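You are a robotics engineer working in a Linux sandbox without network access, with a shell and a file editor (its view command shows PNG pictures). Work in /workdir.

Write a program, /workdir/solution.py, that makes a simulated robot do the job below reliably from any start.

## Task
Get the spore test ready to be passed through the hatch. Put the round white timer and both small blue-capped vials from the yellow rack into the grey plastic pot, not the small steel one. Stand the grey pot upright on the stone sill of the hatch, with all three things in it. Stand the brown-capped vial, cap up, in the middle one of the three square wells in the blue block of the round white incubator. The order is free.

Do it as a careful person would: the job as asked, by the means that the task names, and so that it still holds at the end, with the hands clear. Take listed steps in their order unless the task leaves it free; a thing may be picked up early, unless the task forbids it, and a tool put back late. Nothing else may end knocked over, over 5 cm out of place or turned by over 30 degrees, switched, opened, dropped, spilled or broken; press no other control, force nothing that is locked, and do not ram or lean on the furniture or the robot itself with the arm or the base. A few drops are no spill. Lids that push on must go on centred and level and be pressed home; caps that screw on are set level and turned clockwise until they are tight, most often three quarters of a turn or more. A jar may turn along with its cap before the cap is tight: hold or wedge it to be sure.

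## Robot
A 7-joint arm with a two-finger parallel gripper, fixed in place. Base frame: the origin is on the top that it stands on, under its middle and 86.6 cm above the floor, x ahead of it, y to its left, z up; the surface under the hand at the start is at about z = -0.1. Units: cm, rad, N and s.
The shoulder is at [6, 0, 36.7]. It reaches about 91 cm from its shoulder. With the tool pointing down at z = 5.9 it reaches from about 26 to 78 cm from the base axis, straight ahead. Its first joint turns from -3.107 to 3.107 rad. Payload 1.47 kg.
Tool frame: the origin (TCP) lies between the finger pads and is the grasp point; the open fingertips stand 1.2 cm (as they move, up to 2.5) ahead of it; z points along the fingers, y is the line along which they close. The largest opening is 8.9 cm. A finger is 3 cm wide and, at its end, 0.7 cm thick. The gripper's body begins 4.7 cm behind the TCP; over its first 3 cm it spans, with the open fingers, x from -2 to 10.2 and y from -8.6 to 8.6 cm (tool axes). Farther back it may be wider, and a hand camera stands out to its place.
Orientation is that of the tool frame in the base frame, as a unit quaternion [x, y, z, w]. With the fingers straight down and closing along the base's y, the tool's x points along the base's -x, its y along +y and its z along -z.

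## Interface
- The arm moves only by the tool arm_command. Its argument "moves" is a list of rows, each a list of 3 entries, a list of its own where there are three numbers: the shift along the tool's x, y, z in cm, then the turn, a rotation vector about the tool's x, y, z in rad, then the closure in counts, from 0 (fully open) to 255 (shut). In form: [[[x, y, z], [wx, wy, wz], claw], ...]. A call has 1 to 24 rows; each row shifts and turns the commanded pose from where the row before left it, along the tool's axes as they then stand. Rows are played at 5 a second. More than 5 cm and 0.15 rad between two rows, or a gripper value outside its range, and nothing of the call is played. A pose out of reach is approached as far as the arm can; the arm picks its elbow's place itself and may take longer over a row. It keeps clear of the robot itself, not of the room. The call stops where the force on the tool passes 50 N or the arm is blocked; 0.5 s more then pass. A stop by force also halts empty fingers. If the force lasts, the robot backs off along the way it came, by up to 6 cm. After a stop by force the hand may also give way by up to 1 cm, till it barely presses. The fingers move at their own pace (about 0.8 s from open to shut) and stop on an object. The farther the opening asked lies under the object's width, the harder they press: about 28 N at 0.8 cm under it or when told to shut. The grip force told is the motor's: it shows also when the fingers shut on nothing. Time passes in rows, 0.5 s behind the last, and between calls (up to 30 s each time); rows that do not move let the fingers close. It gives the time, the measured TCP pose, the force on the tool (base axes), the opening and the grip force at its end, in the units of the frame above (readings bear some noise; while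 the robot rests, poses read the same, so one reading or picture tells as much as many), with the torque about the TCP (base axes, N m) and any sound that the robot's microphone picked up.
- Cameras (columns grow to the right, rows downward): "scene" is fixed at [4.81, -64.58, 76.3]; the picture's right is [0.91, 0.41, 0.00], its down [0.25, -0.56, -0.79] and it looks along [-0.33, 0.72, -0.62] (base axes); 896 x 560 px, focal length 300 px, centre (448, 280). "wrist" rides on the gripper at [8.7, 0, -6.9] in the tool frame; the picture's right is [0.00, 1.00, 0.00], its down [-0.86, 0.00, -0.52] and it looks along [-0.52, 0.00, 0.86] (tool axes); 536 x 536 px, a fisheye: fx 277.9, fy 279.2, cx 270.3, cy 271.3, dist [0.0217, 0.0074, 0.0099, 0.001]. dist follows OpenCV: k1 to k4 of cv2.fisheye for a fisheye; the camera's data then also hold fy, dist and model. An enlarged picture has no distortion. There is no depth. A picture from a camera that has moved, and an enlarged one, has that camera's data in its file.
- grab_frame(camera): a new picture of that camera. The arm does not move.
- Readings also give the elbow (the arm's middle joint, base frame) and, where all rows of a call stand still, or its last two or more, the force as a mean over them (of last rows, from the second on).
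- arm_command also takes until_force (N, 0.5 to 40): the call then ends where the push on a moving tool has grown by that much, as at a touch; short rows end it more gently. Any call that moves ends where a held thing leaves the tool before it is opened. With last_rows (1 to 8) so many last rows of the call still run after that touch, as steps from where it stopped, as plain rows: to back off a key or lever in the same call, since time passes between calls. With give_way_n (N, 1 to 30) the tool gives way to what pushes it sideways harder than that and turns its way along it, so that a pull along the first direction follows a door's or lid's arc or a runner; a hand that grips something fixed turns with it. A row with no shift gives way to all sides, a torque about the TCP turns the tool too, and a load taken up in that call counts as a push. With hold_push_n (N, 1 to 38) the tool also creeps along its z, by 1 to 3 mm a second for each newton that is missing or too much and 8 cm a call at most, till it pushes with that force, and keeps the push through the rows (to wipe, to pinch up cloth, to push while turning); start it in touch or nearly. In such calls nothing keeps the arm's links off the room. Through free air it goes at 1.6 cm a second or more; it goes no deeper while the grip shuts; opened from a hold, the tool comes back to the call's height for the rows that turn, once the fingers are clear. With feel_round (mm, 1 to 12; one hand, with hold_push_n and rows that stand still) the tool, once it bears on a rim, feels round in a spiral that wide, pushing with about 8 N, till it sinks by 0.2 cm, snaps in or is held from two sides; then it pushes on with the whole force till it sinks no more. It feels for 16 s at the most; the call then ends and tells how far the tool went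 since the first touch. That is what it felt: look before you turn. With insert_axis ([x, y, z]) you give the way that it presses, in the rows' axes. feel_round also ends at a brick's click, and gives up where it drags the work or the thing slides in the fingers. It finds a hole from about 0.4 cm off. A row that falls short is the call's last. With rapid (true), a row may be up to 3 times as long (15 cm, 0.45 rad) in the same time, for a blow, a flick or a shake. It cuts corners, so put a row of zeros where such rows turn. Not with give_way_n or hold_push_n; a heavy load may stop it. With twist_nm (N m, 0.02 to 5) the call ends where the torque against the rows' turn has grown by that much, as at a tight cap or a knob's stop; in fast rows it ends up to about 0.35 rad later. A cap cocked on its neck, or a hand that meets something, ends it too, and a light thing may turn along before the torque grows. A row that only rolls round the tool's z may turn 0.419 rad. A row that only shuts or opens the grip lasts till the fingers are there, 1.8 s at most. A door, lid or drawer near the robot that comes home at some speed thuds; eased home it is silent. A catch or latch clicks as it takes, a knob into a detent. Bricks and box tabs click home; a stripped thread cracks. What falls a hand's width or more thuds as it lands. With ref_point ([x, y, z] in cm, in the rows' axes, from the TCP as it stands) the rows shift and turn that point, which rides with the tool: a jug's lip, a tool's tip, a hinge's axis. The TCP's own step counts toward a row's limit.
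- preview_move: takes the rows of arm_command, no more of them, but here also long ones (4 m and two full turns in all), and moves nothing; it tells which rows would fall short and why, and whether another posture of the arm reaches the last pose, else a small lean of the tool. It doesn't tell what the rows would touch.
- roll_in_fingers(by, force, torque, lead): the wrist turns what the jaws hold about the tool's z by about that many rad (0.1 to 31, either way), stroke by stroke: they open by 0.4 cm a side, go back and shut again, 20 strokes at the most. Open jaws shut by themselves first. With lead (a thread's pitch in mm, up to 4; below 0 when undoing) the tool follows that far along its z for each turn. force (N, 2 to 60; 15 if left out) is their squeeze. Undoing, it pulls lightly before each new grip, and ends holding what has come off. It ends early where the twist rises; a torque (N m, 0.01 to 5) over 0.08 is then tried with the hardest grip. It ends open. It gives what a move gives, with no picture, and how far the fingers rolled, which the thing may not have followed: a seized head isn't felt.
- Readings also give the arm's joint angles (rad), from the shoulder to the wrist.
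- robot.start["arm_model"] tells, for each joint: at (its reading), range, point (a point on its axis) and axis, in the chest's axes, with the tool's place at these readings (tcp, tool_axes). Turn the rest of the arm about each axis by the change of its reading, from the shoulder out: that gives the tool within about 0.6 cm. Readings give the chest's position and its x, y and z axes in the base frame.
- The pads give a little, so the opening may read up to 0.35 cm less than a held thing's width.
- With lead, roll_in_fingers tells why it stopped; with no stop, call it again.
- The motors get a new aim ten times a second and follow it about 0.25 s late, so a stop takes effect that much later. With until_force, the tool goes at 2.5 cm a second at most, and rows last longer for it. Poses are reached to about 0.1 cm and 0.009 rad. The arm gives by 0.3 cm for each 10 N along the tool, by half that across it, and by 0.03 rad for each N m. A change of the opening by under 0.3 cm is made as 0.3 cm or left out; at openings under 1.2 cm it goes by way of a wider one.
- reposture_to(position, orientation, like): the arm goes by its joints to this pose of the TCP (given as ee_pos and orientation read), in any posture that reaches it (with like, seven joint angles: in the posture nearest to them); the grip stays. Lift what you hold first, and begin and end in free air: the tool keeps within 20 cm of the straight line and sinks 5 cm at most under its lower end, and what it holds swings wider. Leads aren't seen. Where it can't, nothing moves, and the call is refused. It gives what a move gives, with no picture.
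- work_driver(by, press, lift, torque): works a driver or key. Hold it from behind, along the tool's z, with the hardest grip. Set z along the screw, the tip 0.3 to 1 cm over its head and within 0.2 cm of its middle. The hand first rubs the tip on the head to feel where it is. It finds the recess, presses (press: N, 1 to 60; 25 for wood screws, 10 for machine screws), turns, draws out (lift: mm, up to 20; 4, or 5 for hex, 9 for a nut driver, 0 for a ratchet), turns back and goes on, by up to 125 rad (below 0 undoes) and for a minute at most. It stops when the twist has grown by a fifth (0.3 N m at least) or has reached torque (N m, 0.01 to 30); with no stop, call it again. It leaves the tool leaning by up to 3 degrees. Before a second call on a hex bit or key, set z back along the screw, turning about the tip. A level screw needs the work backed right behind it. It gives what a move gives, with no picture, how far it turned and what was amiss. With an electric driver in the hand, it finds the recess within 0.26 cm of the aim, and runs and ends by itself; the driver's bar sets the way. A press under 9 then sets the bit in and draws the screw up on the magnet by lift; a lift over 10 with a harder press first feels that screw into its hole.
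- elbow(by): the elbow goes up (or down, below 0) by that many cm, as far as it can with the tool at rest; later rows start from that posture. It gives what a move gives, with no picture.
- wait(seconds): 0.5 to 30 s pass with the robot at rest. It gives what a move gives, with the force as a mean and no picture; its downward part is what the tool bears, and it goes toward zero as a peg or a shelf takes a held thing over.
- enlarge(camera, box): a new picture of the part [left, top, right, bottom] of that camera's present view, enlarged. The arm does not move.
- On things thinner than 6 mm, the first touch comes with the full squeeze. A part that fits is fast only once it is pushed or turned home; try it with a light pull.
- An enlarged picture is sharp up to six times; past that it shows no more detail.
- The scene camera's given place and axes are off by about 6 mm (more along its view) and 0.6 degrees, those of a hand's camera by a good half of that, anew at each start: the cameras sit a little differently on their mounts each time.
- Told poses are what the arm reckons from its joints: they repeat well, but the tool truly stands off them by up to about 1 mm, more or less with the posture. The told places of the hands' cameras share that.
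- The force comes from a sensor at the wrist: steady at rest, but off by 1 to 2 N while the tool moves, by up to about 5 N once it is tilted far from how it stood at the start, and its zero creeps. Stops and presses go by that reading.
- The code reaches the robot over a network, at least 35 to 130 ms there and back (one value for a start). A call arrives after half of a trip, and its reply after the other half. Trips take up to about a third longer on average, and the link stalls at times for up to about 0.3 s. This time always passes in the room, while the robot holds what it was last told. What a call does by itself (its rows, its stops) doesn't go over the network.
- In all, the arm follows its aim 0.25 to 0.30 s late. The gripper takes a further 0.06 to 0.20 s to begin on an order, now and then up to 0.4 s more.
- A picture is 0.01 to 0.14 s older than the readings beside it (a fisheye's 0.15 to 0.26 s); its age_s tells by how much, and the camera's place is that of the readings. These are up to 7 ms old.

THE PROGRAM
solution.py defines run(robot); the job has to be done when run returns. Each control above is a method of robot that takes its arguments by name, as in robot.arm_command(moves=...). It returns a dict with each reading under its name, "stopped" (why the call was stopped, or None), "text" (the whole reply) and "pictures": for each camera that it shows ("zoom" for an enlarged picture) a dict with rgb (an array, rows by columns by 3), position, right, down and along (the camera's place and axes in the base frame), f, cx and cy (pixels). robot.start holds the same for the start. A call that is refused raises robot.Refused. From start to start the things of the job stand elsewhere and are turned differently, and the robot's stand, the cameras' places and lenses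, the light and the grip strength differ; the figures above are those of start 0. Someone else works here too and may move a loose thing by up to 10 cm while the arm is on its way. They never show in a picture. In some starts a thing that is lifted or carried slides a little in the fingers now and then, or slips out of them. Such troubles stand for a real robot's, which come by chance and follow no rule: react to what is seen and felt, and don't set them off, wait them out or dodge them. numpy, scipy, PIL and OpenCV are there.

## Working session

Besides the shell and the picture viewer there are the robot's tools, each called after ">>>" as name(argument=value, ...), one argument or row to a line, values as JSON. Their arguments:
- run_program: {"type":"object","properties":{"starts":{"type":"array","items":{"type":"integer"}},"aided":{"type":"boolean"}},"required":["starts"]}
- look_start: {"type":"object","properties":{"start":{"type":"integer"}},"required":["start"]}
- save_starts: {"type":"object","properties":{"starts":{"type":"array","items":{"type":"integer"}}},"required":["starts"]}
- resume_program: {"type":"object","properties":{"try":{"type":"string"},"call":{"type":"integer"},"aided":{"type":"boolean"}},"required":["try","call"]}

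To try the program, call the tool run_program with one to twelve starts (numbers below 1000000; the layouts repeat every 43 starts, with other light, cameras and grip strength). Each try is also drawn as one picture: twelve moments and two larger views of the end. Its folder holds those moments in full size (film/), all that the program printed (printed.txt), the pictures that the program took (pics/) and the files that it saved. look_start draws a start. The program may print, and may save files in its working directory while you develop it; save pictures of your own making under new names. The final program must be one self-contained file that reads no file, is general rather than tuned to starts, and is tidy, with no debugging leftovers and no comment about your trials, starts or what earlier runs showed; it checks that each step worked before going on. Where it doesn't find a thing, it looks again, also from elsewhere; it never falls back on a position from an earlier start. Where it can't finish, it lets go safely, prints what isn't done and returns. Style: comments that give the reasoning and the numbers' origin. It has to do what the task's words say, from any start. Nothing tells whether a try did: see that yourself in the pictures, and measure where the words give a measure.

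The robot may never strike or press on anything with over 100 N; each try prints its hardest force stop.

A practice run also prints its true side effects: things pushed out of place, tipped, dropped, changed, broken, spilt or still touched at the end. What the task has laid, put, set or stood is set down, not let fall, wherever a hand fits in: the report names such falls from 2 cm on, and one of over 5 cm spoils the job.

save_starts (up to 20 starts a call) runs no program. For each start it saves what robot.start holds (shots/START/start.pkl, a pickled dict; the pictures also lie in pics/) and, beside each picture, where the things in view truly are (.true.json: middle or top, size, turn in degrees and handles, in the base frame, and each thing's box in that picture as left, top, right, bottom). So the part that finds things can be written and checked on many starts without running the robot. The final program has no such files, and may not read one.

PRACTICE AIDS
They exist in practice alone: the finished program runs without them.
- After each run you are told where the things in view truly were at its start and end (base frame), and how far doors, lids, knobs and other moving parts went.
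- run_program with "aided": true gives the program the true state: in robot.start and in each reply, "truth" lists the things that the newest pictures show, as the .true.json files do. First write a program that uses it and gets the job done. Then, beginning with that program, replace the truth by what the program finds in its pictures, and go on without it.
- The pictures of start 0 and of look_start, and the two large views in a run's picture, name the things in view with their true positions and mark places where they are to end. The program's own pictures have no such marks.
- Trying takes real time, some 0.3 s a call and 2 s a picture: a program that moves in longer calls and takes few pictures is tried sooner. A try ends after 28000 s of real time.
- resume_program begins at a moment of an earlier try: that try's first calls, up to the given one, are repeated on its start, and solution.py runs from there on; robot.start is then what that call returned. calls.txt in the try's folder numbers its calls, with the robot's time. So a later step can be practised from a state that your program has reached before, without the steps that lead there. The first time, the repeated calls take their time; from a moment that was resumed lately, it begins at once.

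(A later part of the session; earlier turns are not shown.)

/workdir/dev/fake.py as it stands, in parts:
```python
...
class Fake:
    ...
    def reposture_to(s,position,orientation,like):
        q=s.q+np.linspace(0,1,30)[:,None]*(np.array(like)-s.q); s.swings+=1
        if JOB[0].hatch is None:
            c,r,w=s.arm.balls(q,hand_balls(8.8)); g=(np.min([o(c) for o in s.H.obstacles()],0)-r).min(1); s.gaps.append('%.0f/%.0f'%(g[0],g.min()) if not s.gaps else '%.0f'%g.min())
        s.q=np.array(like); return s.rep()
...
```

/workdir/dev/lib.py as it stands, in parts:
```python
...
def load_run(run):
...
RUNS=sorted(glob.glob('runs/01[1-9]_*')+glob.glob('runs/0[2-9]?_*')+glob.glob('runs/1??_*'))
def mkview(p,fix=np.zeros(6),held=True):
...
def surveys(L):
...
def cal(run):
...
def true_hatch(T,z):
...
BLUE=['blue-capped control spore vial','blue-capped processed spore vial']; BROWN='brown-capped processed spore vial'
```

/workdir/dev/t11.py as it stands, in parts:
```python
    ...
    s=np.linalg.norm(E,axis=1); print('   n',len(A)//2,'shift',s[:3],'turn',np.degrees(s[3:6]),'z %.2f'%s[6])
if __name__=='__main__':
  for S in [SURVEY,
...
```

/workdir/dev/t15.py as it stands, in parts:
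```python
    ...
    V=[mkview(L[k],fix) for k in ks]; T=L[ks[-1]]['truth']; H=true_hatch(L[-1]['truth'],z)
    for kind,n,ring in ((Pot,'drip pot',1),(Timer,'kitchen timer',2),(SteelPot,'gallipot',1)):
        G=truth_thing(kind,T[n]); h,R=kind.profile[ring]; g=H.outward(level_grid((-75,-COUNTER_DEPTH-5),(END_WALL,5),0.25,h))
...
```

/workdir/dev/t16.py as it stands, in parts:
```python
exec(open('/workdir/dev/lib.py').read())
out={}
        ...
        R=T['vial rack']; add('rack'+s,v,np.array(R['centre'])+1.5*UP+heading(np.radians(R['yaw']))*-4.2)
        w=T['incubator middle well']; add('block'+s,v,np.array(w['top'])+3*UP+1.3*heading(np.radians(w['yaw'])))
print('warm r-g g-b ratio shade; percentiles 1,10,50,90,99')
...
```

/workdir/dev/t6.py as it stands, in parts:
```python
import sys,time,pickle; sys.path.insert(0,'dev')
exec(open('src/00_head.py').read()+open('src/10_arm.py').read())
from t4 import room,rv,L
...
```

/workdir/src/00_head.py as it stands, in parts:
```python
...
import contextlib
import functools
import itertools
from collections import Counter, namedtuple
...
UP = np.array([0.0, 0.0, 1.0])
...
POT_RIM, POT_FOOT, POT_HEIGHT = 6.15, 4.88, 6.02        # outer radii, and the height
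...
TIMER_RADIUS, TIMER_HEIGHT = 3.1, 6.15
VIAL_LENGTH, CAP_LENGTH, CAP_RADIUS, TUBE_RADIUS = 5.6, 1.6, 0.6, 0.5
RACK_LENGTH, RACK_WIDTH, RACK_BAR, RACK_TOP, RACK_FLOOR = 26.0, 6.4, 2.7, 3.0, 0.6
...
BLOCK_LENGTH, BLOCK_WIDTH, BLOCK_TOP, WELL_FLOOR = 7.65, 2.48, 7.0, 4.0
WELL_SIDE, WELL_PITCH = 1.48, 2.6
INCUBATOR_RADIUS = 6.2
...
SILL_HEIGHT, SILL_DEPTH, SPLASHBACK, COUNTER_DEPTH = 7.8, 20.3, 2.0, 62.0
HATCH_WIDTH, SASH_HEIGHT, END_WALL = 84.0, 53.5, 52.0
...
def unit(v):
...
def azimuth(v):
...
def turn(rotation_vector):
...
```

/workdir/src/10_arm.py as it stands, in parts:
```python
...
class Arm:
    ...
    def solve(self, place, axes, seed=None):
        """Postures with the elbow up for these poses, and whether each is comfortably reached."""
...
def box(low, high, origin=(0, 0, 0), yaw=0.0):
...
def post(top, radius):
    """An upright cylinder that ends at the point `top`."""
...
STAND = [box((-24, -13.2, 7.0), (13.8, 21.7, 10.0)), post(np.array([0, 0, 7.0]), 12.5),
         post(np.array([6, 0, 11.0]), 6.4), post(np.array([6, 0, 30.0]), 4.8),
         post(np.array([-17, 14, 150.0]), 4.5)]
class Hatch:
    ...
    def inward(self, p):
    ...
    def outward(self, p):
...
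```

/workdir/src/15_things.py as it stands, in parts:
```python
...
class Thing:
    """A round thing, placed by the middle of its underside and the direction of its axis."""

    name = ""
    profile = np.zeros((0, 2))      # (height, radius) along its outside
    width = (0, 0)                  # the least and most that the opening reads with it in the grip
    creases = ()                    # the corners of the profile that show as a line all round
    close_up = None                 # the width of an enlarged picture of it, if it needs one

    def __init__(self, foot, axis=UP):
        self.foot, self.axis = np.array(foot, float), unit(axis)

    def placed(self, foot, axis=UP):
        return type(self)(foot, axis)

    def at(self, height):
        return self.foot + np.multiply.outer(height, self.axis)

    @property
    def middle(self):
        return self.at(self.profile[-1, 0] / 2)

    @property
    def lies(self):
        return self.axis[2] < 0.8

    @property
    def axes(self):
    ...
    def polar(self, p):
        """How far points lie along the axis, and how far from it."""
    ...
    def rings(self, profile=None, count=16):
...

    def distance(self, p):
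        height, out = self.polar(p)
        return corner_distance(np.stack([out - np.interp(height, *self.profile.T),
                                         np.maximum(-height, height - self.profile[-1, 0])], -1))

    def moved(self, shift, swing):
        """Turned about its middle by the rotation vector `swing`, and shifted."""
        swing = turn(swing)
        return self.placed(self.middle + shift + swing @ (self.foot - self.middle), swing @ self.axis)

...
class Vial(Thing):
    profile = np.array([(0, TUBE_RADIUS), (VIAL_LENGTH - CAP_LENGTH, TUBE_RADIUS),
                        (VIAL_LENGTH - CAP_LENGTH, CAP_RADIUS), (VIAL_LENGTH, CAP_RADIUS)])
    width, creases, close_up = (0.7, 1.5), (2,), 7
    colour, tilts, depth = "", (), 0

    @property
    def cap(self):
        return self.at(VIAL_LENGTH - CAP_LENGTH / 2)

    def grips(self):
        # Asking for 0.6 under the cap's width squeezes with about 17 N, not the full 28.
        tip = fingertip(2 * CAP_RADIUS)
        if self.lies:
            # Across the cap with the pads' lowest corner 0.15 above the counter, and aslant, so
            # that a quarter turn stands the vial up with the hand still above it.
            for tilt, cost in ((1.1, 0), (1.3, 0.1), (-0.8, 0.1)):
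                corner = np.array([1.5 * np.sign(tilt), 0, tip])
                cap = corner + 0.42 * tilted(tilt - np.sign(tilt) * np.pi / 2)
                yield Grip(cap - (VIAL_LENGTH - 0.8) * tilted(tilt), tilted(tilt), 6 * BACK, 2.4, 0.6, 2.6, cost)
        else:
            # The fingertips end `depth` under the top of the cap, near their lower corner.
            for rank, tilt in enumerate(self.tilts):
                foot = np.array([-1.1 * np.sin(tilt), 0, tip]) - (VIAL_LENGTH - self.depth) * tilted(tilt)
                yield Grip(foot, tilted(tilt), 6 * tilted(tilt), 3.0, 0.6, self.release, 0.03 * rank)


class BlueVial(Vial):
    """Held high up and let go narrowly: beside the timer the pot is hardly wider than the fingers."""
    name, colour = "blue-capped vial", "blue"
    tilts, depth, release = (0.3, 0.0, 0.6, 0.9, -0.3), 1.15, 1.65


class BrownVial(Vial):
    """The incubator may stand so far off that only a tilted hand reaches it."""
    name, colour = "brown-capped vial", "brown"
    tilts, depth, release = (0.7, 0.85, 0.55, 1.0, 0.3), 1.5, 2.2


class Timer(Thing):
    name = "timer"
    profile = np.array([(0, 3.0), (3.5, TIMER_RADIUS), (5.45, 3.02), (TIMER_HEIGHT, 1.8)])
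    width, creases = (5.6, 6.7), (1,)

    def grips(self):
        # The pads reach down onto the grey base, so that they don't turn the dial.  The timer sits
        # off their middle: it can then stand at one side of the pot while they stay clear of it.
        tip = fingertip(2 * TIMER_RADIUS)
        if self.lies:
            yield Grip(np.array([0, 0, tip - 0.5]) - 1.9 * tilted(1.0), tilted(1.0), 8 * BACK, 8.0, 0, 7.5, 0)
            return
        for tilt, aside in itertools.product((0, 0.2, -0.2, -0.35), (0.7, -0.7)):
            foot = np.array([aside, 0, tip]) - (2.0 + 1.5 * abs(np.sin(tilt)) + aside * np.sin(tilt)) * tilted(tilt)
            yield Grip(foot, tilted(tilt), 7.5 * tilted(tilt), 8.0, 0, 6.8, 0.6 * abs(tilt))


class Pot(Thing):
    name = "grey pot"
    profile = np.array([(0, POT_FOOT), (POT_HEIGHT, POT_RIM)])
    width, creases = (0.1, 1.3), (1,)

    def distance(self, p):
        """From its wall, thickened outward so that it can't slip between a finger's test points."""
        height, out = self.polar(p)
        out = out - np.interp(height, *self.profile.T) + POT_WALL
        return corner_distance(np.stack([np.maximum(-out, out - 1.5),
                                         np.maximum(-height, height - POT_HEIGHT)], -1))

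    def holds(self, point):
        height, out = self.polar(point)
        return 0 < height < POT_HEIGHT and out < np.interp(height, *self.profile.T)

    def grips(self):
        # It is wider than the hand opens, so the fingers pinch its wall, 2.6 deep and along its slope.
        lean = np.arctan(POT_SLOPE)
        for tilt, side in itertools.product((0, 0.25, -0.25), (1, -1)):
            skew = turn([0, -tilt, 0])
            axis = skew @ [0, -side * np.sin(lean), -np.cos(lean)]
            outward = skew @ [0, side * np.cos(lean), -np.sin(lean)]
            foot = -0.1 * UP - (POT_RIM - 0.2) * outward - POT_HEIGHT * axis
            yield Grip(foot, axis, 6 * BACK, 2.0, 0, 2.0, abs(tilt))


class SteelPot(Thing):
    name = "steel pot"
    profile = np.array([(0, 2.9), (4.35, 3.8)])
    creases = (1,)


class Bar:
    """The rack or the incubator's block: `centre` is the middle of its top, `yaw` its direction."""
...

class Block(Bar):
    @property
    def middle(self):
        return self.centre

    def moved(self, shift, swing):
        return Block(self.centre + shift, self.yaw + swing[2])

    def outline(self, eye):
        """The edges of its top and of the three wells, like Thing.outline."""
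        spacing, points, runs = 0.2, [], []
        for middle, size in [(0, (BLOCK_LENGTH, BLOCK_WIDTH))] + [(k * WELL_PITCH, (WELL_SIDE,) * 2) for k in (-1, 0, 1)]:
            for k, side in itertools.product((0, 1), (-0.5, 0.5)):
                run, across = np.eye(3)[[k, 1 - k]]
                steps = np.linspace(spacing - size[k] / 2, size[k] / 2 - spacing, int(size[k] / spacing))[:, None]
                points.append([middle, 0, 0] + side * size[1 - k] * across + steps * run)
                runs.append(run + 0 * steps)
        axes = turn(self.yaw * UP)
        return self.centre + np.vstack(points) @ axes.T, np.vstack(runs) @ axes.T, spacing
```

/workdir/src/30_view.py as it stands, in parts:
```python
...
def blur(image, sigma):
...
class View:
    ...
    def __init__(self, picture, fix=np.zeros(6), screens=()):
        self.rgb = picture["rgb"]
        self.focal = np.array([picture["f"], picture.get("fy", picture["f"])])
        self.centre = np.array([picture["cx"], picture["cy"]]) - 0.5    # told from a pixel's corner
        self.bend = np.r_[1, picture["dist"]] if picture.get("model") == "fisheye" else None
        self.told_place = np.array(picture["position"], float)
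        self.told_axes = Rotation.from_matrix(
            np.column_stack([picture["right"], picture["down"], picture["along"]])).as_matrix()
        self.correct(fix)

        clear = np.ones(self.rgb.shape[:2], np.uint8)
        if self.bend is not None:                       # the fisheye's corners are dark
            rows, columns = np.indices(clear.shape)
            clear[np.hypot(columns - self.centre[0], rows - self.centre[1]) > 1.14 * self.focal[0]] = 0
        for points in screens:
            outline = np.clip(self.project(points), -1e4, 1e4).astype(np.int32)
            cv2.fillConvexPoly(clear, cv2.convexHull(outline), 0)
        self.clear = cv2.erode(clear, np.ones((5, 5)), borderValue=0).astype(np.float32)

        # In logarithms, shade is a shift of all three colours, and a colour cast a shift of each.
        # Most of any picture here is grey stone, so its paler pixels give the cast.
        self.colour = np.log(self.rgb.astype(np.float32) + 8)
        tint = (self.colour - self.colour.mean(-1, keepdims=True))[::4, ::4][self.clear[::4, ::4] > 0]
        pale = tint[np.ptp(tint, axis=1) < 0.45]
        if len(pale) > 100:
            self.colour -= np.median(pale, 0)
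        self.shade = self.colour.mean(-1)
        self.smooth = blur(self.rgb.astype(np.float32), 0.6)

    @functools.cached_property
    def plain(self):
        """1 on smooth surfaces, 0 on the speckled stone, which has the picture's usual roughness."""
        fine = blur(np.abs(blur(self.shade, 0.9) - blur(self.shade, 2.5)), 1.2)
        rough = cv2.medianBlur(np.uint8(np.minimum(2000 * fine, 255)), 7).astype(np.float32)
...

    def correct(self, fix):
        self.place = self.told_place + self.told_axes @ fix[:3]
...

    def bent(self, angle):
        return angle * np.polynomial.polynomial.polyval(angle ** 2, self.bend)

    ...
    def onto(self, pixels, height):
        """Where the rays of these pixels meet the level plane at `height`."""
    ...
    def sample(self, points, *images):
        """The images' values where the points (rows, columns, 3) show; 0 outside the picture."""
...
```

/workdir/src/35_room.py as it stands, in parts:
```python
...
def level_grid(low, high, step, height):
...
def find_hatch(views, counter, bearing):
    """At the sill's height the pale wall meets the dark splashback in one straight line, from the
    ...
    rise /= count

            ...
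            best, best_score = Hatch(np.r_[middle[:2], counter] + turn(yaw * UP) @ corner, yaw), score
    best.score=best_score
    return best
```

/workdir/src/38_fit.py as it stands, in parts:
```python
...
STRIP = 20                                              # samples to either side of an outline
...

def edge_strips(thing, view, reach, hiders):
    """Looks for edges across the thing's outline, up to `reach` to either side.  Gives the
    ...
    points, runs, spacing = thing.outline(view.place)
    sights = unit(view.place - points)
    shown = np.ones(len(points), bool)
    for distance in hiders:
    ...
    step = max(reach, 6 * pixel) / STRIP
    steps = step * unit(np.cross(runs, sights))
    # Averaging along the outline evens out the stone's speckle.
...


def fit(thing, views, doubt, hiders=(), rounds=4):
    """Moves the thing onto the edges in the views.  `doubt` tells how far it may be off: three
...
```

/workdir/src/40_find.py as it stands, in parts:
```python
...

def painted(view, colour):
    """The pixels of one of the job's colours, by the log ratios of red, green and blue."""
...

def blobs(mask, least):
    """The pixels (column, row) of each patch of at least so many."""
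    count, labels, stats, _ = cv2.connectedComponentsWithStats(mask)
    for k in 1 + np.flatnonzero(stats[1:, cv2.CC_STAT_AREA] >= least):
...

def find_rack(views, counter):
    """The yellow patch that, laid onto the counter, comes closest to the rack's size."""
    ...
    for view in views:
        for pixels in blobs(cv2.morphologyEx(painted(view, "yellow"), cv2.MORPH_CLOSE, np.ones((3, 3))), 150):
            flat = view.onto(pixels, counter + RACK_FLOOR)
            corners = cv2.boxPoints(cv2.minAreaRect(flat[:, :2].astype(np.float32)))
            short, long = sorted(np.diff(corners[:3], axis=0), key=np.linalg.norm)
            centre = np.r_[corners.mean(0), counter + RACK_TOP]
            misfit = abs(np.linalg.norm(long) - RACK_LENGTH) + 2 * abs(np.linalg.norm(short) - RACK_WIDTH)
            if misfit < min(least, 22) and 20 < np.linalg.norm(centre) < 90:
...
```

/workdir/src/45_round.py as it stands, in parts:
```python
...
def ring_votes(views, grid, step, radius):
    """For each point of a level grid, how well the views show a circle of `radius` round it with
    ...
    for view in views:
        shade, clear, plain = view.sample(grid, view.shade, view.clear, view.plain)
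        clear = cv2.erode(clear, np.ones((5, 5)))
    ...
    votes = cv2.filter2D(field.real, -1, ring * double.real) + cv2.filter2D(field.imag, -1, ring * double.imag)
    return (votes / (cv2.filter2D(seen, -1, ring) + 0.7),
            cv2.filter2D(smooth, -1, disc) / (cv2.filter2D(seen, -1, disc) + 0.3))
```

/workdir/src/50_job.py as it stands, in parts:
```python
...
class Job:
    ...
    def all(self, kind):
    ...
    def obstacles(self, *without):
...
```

```bash
cd /workdir; python - <<'E'
s=open('src/15_things.py').read()
s=s.replace('''    close_up = None  ''','''    skin = ("plain", [])            # what it looks like at which (height, radius)
    close_up = None  ''',1)
s=s.replace('''    def distance(self, p):
        height, out = self.polar(p)
        return corner''','''    def skin_points(self):
        return self.rings(self.skin[1], 8)

    def distance(self, p):
        height, out = self.polar(p)
        return corner''',1)
s=s.replace('''    colour, tilts, depth = "", (), 0
''','''    tilts, depth, release = (), 0, 0
''')
s=s.replace('name, colour = "blue-capped vial", "blue"','name, skin = "blue-capped vial", ("blue", [(VIAL_LENGTH - 0.1, 0.3)])')
s=s.replace('name, colour = "brown-capped vial", "brown"','name, skin = "brown-capped vial", ("brown", [(VIAL_LENGTH - 0.3, 0.3)])')
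s=s.replace('    name = "timer"\n','    name, skin = "timer", ("white", [(TIMER_HEIGHT - 0.3, 1.2)])\n')
s=s.replace('    name = "grey pot"\n','    name, skin = "grey pot", ("plain", [(POT_HEIGHT - 1.5, POT_RIM - 0.6)])\n')
s=s.replace('    name = "steel pot"\n','    name, skin = "steel pot", ("clear", [(3, 3)])\n')
s=s.replace('''class Block(Bar):
''','''class Block(Bar):
    name, skin, close_up = "incubator's block", ("blue",), 12

''')
s=s.replace('''    def moved(self, shift, swing):
        return Block''','''    def skin_points(self):
        spots = itertools.product(WELL_PITCH * np.arange(-1, 1.5, 0.5), (-1, 1), [0])
        return self.centre + np.array(list(spots)) @ turn(self.yaw * UP).T

    def moved(self, shift, swing):
        return Block''')
open('src/15_things.py','w').write(s)

s=open('src/30_view.py').read()
a=s.index("    @functools.cached_property"); b=s.index("    def correct(self")
s=s[:a]+s[b:]
s=s.replace('''    def bent(self''','''    def mask(self, look):
        """Where the picture has this look, from 0 to 1; 0 where the hand hides it."""
        if look not in self.masks:
            self.masks[look] = self.find(look) * self.clear
        return self.masks[look]

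    def find(self, look):
        if look == "plain":                             # against the speckled stone's roughness
            fine = blur(np.abs(blur(self.shade, 0.9) - blur(self.shade, 2.5)), 1.2)
            rough = cv2.medianBlur(np.uint8(np.minimum(2000 * fine, 255)), 7).astype(np.float32)
            return np.clip(2 - 3 * rough / max(np.median(rough[self.clear > 0]), 1), 0, 1)
        # Colours go by the log ratios of red, green and blue.  The share of red over green in
        # the warmth is about 0.2 on the rack and 0.5 on the brown cap; the vials' brown middles
        # are far darker than that cap.
        red, green, blue = cv2.split(blur(self.colour, 0.7))
        warm, light = red - blue, self.shade - np.median(self.shade[self.clear > 0])
        if look == "yellow":
            return (green - blue > 0.55) & (red - green > -0.1) & (red - green < 0.33 * warm)
        if look == "brown":
            return (warm > 0.4) & (red - green > 0.32 * warm) & (red - green < 0.8 * warm) & (light > -1.1)
        if look == "blue":
            return (warm < -0.55) & (red - green < 0.2 * warm)
        if look == "purple":
            return (red - green > 0.15) & (blue - green > 0.35)
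        return self.mask("plain") * (light > 0.1) * (np.abs(warm) < 0.35)       # white

    def bent(self''')
s=s.replace("        self.smooth = blur(self.rgb.astype(np.float32), 0.6)\n","        self.smooth = blur(self.rgb.astype(np.float32), 0.6)\n        self.masks = {\"clear\": self.clear}\n")
open('src/30_view.py','w').write(s)
s=open('src/35_room.py').read()
s=s.replace('view.plain','view.mask("plain")').replace("    best.score=best_score\n","")
open('src/35_room.py','w').write(s)
s=open('src/00_head.py').read()
s=s.replace("import functools\n","")
open('src/00_head.py','w').write(s)

s=open('src/38_fit.py').read()
s=s.replace('''def edge_strips(''','''def shown(view, points, hiders):
    """Which of the points are in the picture, and hidden neither by the hand nor by an obstacle."""
    sights = points + unit(view.place - points) * np.geomspace(0.2, 12, 16)[:, None, None]
    clear = view.sample(points[None], view.clear)[0][0] > 0.9
    return np.all([clear] + [distance(sights).min(0) > -0.03 for distance in hiders], 0)


def edge_strips(''')
a=s.index("    sights = unit(view.place - points)\n    shown"); b=s.index("    pixel = ")
s=s[:a]+'''    visible = shown(view, points, hiders)
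    if visible.sum() < 5:
        return np.zeros((0, 3)), np.zeros((0, 3)), np.zeros((0, 2 * STRIP + 1))
    points, runs = points[visible], runs[visible]
'''+s[b:]
s=s.replace("np.cross(runs, sights)","np.cross(runs, view.place - points)")
s+='''

def recognise(guesses, views, doubt, hiders=()):
    """The best fit from these guesses that has the thing's outline and its skin, or None.  Fitted
    to bare stone, an outline scores up to 0.39; on its thing it scores 0.46 and more."""
    best, best_score = None, 0.42
    for guess in guesses if views else ():
        thing, score = fit(guess, views, doubt, hiders)
        points = thing.skin_points()
        skin = np.concatenate([view.sample(points[None], view.mask(thing.skin[0]))[0][0][shown(view, points, hiders)]
                               for view in views])
        DEBUG.append((score, skin.mean() if len(skin) else -1))
        if score > best_score and skin.sum() > 0.3 * len(skin):
            best, best_score = thing, score
    return best
DEBUG=[]
'''
open('src/38_fit.py','w').write(s)

s=open('src/40_find.py').read()
a=s.index("def painted"); b=s.index("def blobs")
s=s[:a]+s[b:]
s=s.replace('cv2.morphologyEx(painted(view, "yellow"), cv2.MORPH_CLOSE','cv2.morphologyEx(view.mask("yellow"), cv2.MORPH_CLOSE').replace("WithStats(mask)","WithStats(np.uint8(mask))")
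s+='''

def find_block(views, hatch, hiders):
    """Blue that all views put in one place at the block's height gives the first guess."""
    step = 0.2
    grid = hatch.outward(level_grid((-HATCH_WIDTH, -COUNTER_DEPTH), (END_WALL, 0), step, BLOCK_TOP))
    blue, seen = np.sum([view.sample(grid, view.mask("blue"), view.clear) for view in views], 0)
    guesses = []
    for cells in blobs(cv2.morphologyEx(np.uint8(blue > 0.6 * seen + 0.1), cv2.MORPH_CLOSE, np.ones((7, 7))),
                       0.4 * BLOCK_LENGTH * BLOCK_WIDTH / step ** 2):
        centre, _, long = rectangle(grid[cells[:, 1], cells[:, 0]])
        guesses.append(Block(np.r_[centre, grid[0, 0, 2]], azimuth(long)))
    return recognise(guesses, views, (1, 1, 0.3, 0, 0, 0.2), hiders)


def find_spots(views, look, hatch, hiders):
    """Patches of this colour and about a cap's size, placed in space, the surest first.  Each
    patch goes to that point on its ray where most views show the colour."""
    heights = hatch.corner[2] + np.arange(CAP_RADIUS, SILL_HEIGHT + POT_HEIGHT + 1, 0.15)
    masks = [blur(view.mask(look), 1) for view in views]
    found = []
    for view in views:
        for pixels in blobs(view.mask(look), 6):
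            points = view.onto(pixels.mean(0), heights[:, None])
            area = len(pixels) * (np.linalg.norm(points - view.place, axis=1) / view.focal[0]) ** 2
            x, y, _ = hatch.inward(points).T
            points = points[(0.12 < area) & (area < 6) & (-HATCH_WIDTH < x) & (x < END_WALL)
                            & (-COUNTER_DEPTH < y) & (y < SILL_DEPTH) & shown(view, points, hiders)]
            if len(points):
                hits = [other.sample(points[None], mask)[0][0] for other, mask in zip(views, masks)]
                votes = sum(hit - 0.4 * (1 - hit) * shown(other, points, hiders) for other, hit in zip(views, hits))
                # Seen from one place only, it is taken to lie as low as it can.
                best = np.flatnonzero(votes > votes.max() - 0.15)
                pick = best[0] if votes.max() < 1.3 else best[len(best) // 2]
                found.append((votes[pick] * min(area[pick], 1) ** 0.5, points[pick]))
    spots = []
    for votes, point in sorted(found, key=lambda spot: -spot[0]):
        if votes > 0.2 and all(np.linalg.norm(point - other) > 1.15 for _, other in spots):
            spots.append((votes, point))
    return spots


def fit_vial(kind, views, near, hatch, hiders):
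    """The vial whose cap is within 3 cm of `near`, from close views.  It may stand; if it lies
    or leans, its purple end tells which way."""
    caps = [cap for _, cap in find_spots(views, kind.skin[0], hatch, hiders) if np.linalg.norm(cap - near) < 3]
    ends = [end for _, end in find_spots(views, "purple", hatch, hiders)]
    guesses = [kind.under(cap, axis) for cap in caps[:2]
               for axis in [UP] + [cap - end for end in ends if 2.5 < np.linalg.norm(cap - end) < 5.2][:2]]
    vial = recognise(guesses, views, (0.4, 0.4, 0.5, 0.12, 0.12, 0.12), hiders)
    if vial and vial.axis[2] > np.cos(0.1):             # it can't rest at so small a slant
        return recognise([kind.under(vial.cap, UP)], views, (0.15, 0.15, 0.15, 0, 0, 0), hiders)
    return vial
'''
s=s.replace('''def find_rack(''','''def rectangle(points):
    """The middle, the short side and the long side of the least rectangle round level points."""
    corners = cv2.boxPoints(cv2.minAreaRect(points[:, :2].astype(np.float32)))
    return corners.mean(0), *sorted(np.diff(corners[:3], axis=0), key=np.linalg.norm)


def find_rack(''')
s=s.replace('''            flat = view.onto(pixels, counter + RACK_FLOOR)
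            corners = cv2.boxPoints(cv2.minAreaRect(flat[:, :2].astype(np.float32)))
            short, long = sorted(np.diff(corners[:3], axis=0), key=np.linalg.norm)
            centre = np.r_[corners.mean(0), counter + RACK_TOP]
''','''            middle, short, long = rectangle(view.onto(pixels, counter + RACK_FLOOR))
            centre = np.r_[middle, counter + RACK_TOP]
''')
open('src/40_find.py','w').write(s)
s=open('src/15_things.py').read()
s=s.replace('''    @property
    def cap(self):''','''    @classmethod
    def under(cls, cap, axis):
        return cls(cap - (VIAL_LENGTH - CAP_LENGTH / 2) * unit(axis), axis)

    @property
    def cap(self):''')
open('src/15_things.py','w').write(s)
s=open('src/45_round.py').read()
s=s.replace('view.plain','view.mask("plain")')
a=s.index("    return (votes")
s=s[:a]+'''    return (votes / (cv2.filter2D(seen, -1, ring) + 0.7)
            + 0.2 * cv2.filter2D(smooth, -1, disc) / (cv2.filter2D(seen, -1, disc) + 0.3))


def find_standing(kind, views, hatch, hiders):
    """A round thing that stands on the counter or the sill, by its widest circle near the top."""
    step, (height, radius) = 0.25, kind.profile[min(2, len(kind.profile) - 1)]
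    found = []
    for level, near, far in ((0, -COUNTER_DEPTH, 0), (SILL_HEIGHT, -SPLASHBACK, SILL_DEPTH)):
        grid = hatch.outward(level_grid((-HATCH_WIDTH, near - radius), (END_WALL, far + radius), step, level + height))
        votes = ring_votes(views, grid, step, radius)
        peaks = (votes == cv2.dilate(votes, np.ones((13, 13)))) & (votes > 0.2)
        for vote, top in zip(votes[peaks], grid[peaks]):
            thing = kind(top - height * UP)
            core = thing.rings([(height / 2, 0.6 * radius)])
            if near < hatch.inward(top)[1] < far and all(distance(core).min() > 0 for distance in hiders):
                found.append((vote, thing))
    guesses = [thing for _, thing in sorted(found, key=lambda guess: -guess[0])[:4]]
    return recognise(guesses, views, (0.7, 0.7, 0.4, 0, 0, 0), hiders)
'''
open('src/45_round.py','w').write(s)
E
cat > dev/t17.py <<'E'
exec(open('/workdir/dev/lib.py').read())
def rackboxes(R): return [box((-RACK_LENGTH/2,-w/2,-RACK_TOP),(RACK_LENGTH/2,w/2,top),R.centre,R.yaw) for w,top in ((RACK_BAR,0),(RACK_WIDTH,RACK_FLOOR-RACK_TOP-0.5))]
if __name__=='__main__':
  for r in RUNS[int(sys.argv[1])::int(sys.argv[2])]:
    L=load_run(r); fix,z=cal(r); ks=surveys(L)[0]; t=time.time()
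    if len(ks)<5: continue
    V=[mkview(L[k],fix) for k in ks]; T=L[ks[-1]]['truth']; R=find_rack(V,z); H=find_hatch(V,z,azimuth(R.centre-[6,0,0])); hid=STAND+H.obstacles()+rackboxes(R); s=r[9:]
    def rep(n,F,c):
        d=sorted(DEBUG,reverse=True); DEBUG.clear()
        return ' | %s %s '%(n,'NONE' if F is None else '%.1f'%np.linalg.norm((F.middle-c)[:2]))+' '.join('%.0f/%.0f'%(100*a,100*b) for a,b in d[:2])
    B=find_block(V,H,hid); s+=rep('B',B,T['incubator middle well']['top'])
    if B: hid.append(post(B.centre,INCUBATOR_RADIUS))
    for kind,n in ((Pot,'drip pot'),(Timer,'kitchen timer'),(SteelPot,'gallipot')):
        F=find_standing(kind,V,H,hid); s+=rep(n[0],F,T[n]['centre'])
        if F: hid.append(F.distance)
    for look,ns in (('brown',[BROWN]),('blue',BLUE)):
        S=find_spots(V,look,H,hid); s+=' | '+' '.join('%.1f(%.1f)'%(v,min(np.linalg.norm(p-np.array(T[n]['centre'])-2*UP) for n in ns)) for v,p in S[:len(ns)+1])
    print(s,'%.0fs'%(time.time()-t),flush=True)
E
(OMP_NUM_THREADS=1 python dev/t17.py 0 2 > /tmp/a.txt 2>&1 &  OMP_NUM_THREADS=1 python dev/t17.py 1 2 > /tmp/b.txt 2>&1; wait); cat /tmp/a.txt /tmp/b.txt
```

```text
start0 | B 0.3 67/100 0/-100 | d 0.2 72/56 30/39 | k 0.1 60/100 50/0 | g 0.2 59/100 45/100 | 5.0(0.7) 2.8(34.7) | 5.0(0.5) 4.0(0.4) 2.0(54.4) 4s
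start14 | B 0.5 58/99 | d 0.4 69/51 31/29 | k 0.4 71/93 53/2 | g 0.4 58/100 49/100 | 5.0(0.9) 1.5(30.6) | 4.0(0.9) 4.0(0.5) 1.7(54.8) 3s
start2 | B 0.4 64/98 0/-100 | d 0.2 70/42 36/9 | k 0.2 65/100 51/9 | g 0.2 62/100 47/100 | 5.0(0.9) 0.9(30.2) | 5.0(0.9) 4.0(0.6) 0.5(59.1) 3s
start3 | B 0.3 62/100 | d 0.1 68/56 36/15 | k 0.1 69/100 51/0 | g 0.2 54/100 43/-100 | 4.0(0.9) 0.7(3.4) | 4.0(0.2) 4.0(0.7) 3s
start4 | B 0.3 63/100 | d 0.2 71/53 33/39 | k 0.1 72/100 51/0 | g 0.2 57/100 43/100 | 5.0(0.7) 1.0(27.6) | 4.0(0.4) 4.0(0.2) 0.6(41.0) 4s
start6 | B 0.4 51/100 | d 0.7 54/37 33/44 | k 0.2 67/92 48/2 | g 0.1 51/100 46/100 | 4.9(0.5) 3.5(0.9) | 4.0(1.3) 3.9(0.7) 4s
start8 | B 0.4 65/100 | d 0.1 72/49 36/7 | k 0.0 63/100 51/0 | g 0.2 55/100 44/100 | 4.3(0.5) 0.9(4.1) | 4.0(0.6) 4.0(0.3) 4s
start10 | B 0.2 62/100 | d 0.1 60/46 31/41 | k 0.0 72/99 52/2 | g 0.1 59/100 43/100 | 6.0(0.2) 1.9(2.6) | 6.0(0.6) 6.0(0.3) 1.1(60.3) 5s
start12 | B 0.3 65/99 | d 0.1 67/50 31/50 | k 0.1 61/100 52/2 | g 0.1 61/100 36/100 | 6.0(0.6) 2.5(6.2) | 6.0(0.6) 4.0(0.2) 4s
start15 | B 0.1 61/100 | d 0.1 65/55 42/-100 | k 0.0 62/100 53/0 | g 0.2 55/100 44/100 | 6.0(0.7) 0.8(4.2) | 5.4(0.4) 5.0(1.4) 2.9(2.2) 4s
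start17 | B 1.0 53/100 | d 0.1 55/45 28/39 | k 0.1 68/100 54/0 | g 0.2 59/100 45/100 | 4.0(1.4) 0.7(4.3) | 5.0(0.9) 2.0(1.1) 4s
start30 | B 0.1 64/100 | d 0.2 73/43 34/-100 | k 0.1 64/100 51/3 | g 0.2 64/100 45/100 | 6.0(0.2) 1.6(28.4) | 6.0(0.4) 6.0(0.8) 5s
start1 | B 0.4 67/100 | d 0.0 66/46 30/23 | k 0.1 62/100 47/0 | g 0.1 62/100 47/100 | 5.0(0.4) 0.2(25.1) | 4.9(0.2) 4.0(0.2) 4s
start19 | B 0.1 62/99 | d 0.1 71/53 36/-100 | k 0.1 72/96 52/0 | g 0.2 55/100 42/100 | 4.0(0.9) 1.5(6.5) | 4.0(0.6) 4.0(0.2) 4s
start21 | B 0.1 62/100 | d 0.1 67/54 45/0 | k 0.1 67/79 52/0 | g 0.2 56/100 40/100 | 4.0(0.5) 1.7(5.4) | 4.0(0.6) 4.0(0.2) 4s
start31 | B 0.2 62/97 0/-100 | d 0.2 67/33 48/0 | k 0.0 49/100 47/6 | g 0.2 62/100 45/100 | 4.0(0.9) 0.6(28.5) | 4.6(0.3) 4.0(0.0) 3.1(27.8) 3s
start5 | B 0.2 63/100 | d 0.1 70/50 36/17 | k 0.1 62/100 49/6 | g 0.2 61/100 42/100 | 5.0(0.7) 1.5(2.5) | 4.0(0.5) 4.0(0.2) 0.5(56.7) 4s
start7 | B 0.4 65/100 0/-100 | d 0.1 68/51 39/-100 | k 0.1 63/100 51/0 | g 0.2 59/100 44/100 | 5.0(0.5) 0.2(24.8) | 4.0(0.5) 4.0(0.3) 4s
start9 | B 0.2 61/97 | d 0.2 63/45 35/17 | k 0.1 68/100 51/0 | g 0.2 56/100 31/100 | 5.0(0.2) 1.4(31.3) | 4.0(0.5) 4.0(0.4) 3s
start11 | B 0.3 64/100 | d 0.0 63/43 38/-100 | k 0.1 76/100 53/0 | g 0.1 60/100 39/100 | 6.0(0.7) 1.8(32.3) | 5.1(0.6) 3.8(0.9) 3.4(0.4) 5s
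start13 | B 0.2 62/100 0/-100 | d 0.0 65/48 35/0 | k 0.2 73/100 53/0 | g 0.1 57/100 43/-100 | 6.0(0.9) 0.8(4.1) | 4.0(0.5) 3.0(1.2) 4s
start16 | B 0.2 63/100 0/-100 | d 0.1 76/57 34/39 | k 0.1 69/96 53/3 | g 0.1 60/100 48/100 | 6.0(0.6) 0.6(4.0) | 5.5(0.2) 5.5(1.4) 3.9(0.9) 4s
start18 | B 0.4 62/95 | d 0.2 68/48 41/6 | k 0.2 69/100 47/4 | g 0.1 65/100 42/100 | 6.0(0.1) 0.3(8.1) | 6.0(0.6) 4.2(2.1) 4.0(0.4) 3s
start26 | B 0.3 62/98 0/-100 | d 0.0 68/49 31/53 | k 0.1 63/100 47/1 | g 0.0 61/100 42/100 | 6.0(0.3) 2.7(5.5) | 6.0(0.5) 6.0(0.7) 1.0(60.6) 4s
start42 | B 0.0 62/100 | d 0.0 71/51 31/47 | k 0.0 71/100 53/0 | g 0.1 56/100 45/100 | 6.0(1.0) 2.3(33.3) | 4.0(0.5) 2.5(2.7) 0.9(74.2) 3s
```

```bash
cd /workdir; python - <<'E'
s=open('src/15_things.py').read()
s=s.replace('[(POT_HEIGHT - 1.5, POT_RIM - 0.6)]','[(1, 2), (3, 3), (4, 4.5)]')
open('src/15_things.py','w').write(s)
s=open('src/38_fit.py').read()
s=s.replace('skin.sum() > 0.3 *','skin.sum() > 0.2 *')
open('src/38_fit.py','w').write(s)
E
cat > dev/t18.py <<'E'
exec(open('/workdir/dev/t17.py').read().split("if __name__")[0])
def scene(T,z,H):
    R=T['vial rack']; w=T['incubator middle well']
    return STAND+H.obstacles()+rackboxes(Bar(np.array(R['centre'])+1.5*UP,np.radians(R['yaw'])))+[post(np.array(w['top'])+3*UP,INCUBATOR_RADIUS)]
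def aimed(V):
    A=sum(np.eye(3)-np.outer(v.axes[:,2],v.axes[:,2]) for v in V); return np.linalg.solve(A,sum((np.eye(3)-np.outer(v.axes[:,2],v.axes[:,2]))@v.place for v in V))
if __name__=='__main__':
  for r in RUNS[int(sys.argv[1])::int(sys.argv[2])]:
    L=load_run(r); fix,z=cal(r); t=time.time(); s=r[9:]
    if 'hatch sill' not in L[-1]['truth']: continue
    H=true_hatch(L[-1]['truth'],z); ks=[k for k,p in enumerate(L) if 'inspect' in p['stack']]
    for a,b in zip(ks[::2],ks[1::2]):
        V=[mkview(L[k],fix) for k in (a,b)]; T=L[b]['truth']; c=aimed(V); n=min(BLUE+[BROWN],key=lambda n:np.linalg.norm(c-T[n]['centre'])); DEBUG.clear()
        F=fit_vial(BrownVial if n==BROWN else BlueVial,V,np.array(T[n]['centre'])+(2*UP if T[n]['tilt']<30 else 0),H,scene(T,z,H))
        s+=' | '+n[1]+n[12]+(' NONE' if F is None else ' %+.2f %+.2f %+.2f t%.0f/%d'%(*(F.middle-T[n]['centre']),np.degrees(np.arccos(F.axis[2])),T[n]['tilt']))+' q'+','.join('%.0f'%(100*d[0]) for d in DEBUG)
    print(s,flush=True)
E
cat > dev/par.sh <<'E'
#!/bin/bash
OMP_NUM_THREADS=1 python $1 0 2 $2 > /tmp/a.txt 2>&1 &
OMP_NUM_THREADS=1 python $1 1 2 $2 > /tmp/b.txt 2>&1; wait; cat /tmp/a.txt /tmp/b.txt
E
chmod +x dev/par.sh; dev/par.sh dev/t18.py | sed 's/+0\././g; s/-0\./-./g'
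```

```text
start0 | r  .22 -.07 .34 t0/0 q45,27,46 | lc .17 -.06 .27 t0/0 q54,48 | lp -.04 -.09 -.07 t0/0 q69,38,69
start14 | r  -.25 .07 .47 t0/0 q46,30,27,44 | lc -.09 -.09 .04 t0/0 q64,36,38,64 | lp -.16 -.07 -.01 t0/0 q66,41,38,67
start2 | r  -.08 -.01 .16 t0/0 q45,31,32,43 | lc -.06 -.05 .01 t0/0 q60,30,35,60 | lp -.11 -.01 -.01 t0/0 q67,37,34,66
start3 | r  NONE q40,37 | lc -.43 -.03 .53 t0/0 q54,39,43 | lp -.04 .00 -.04 t0/0 q62,38,61
start4 | r  NONE q44,42,36 | lc -.11 -.01 -.12 t0/0 q37,37,32,64,36,64 | lp -.17 .02 -.12 t0/0 q62,37,60
start6 | r  NONE q39,42,36,34 | lc NONE q47,38,47,35,34,40,41 | lp -.30 -.02 -.01 t0/0 q48,37,40,48
start8 | r  -.04 .00 -.02 t0/0 q59,30,25,57 | lc -.03 .09 -.07 t0/0 q58,34,34,44,38,58 | lp -.07 -.01 -.02 t0/0 q64,62
start10 | r  NONE q29,26 | lc -.25 .08 .58 t7/0 q58,40 | lp -.23 .17 .19 t0/0 q57,43,56
start12 | r  NONE q34,36,48,43 | r  NONE q38,26,41,35,33 | lc .02 -.10 .67 t6/0 q54,36,34,32 | lp -.10 -.00 -.05 t0/0 q60,40,58
start15 | r  -.44 .40 .59 t0/0 q45,44,38,37,36,44 | lc -.13 .12 +1.17 t0/0 q47,47,44 | lp -.10 .14 -.12 t0/0 q62,41,61
start17 | r  NONE q36,39,33,29 | lc .01 -.07 .64 t6/0 q54,36 | lp -.09 -.08 -.14 t0/0 q54,51
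start22
start30 | r  NONE q42,41 | lc -.04 -.03 -.06 t0/0 q62,53,62 | lp -.08 -.01 -.08 t0/0 q66,66,66
start1 | r  NONE q41,24,24 | lc -.18 .22 .57 t6/0 q52,30,31 | lp -.13 .05 -.10 t0/0 q69,34,36,69
start19 | r  NONE q36,30 | lc -.16 .77 -1.06 t0/0 q43,43,29,45,28,45 | lp -.08 .04 .01 t0/0 q49,48
start21 | r  NONE q41,33 | lc .24 -.23 .73 t0/0 q51,37,48,43 | lp -.02 -.00 .15 t0/0 q67,42,66
start31 | r  NONE q37,30,36,36,35 | lc NONE q45,31,40 | lp -.06 -.09 -.03 t0/0 q63,42,54,62
start5 | r  -1.29 +1.26 +4.47 t122/0 q43,46,43,34,36 | lc -.11 .09 .55 t6/0 q55,29,31 | lp -.10 .02 -.09 t0/0 q59,57 | lp -.07 -.16 .16 t89/88 q27,56 | lp .01 -.07 .15 t89/88 q28,55 | lp -.02 -.10 .12 t89/88 q26,56
start7 | r  NONE q41,26,34 | lc NONE q43,31,35,38 | lp -.12 -.08 -.09 t0/0 q68,35,40,68
start9 | r  -.18 .11 .27 t0/0 q50,30,29,48 | lc -.13 -.01 -.11 t0/0 q63,42,64 | lp -.12 -.00 -.10 t0/0 q71,40,71 | lp -.06 -.02 -.10 t10/10 q71,32
start11 | r  .08 -.08 .26 t0/0 q47,24,31,47 | lc .14 .06 .63 t6/0 q35,32,52,37 | lp .03 .10 -.08 t0/0 q54,52
start13 | r  .12 .01 .78 t7/0 q43,27,39 | lc NONE q39,29,38 | lp -.05 .03 -.09 t0/0 q58,37,30,54
start16 | r  -.07 -.03 -.05 t0/0 q49,38,64 | lc -.20 -.04 .62 t6/0 q54,44,36,37 | lp -.07 .02 -.04 t0/0 q68,38,70
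start18 | r  -.01 .22 .29 t7/0 q47,26 | lc -.15 .13 .41 t6/0 q43,41 | lp .01 .17 -.20 t0/0 q48,39,48
start26 | r  -.06 -.06 .18 t0/0 q54,31,31,53 | lc .01 .03 +1.22 t0/0 q44,34,33,43 | lp -.09 .23 -.21 t0/0 q47,32,34,45
start42 | r  -.07 .08 -.01 t0/0 q59,32,27,68 | lc -.16 .14 .63 t7/0 q53,29,30 | lp -.05 .11 -.01 t0/0 q65,33,33,64
```

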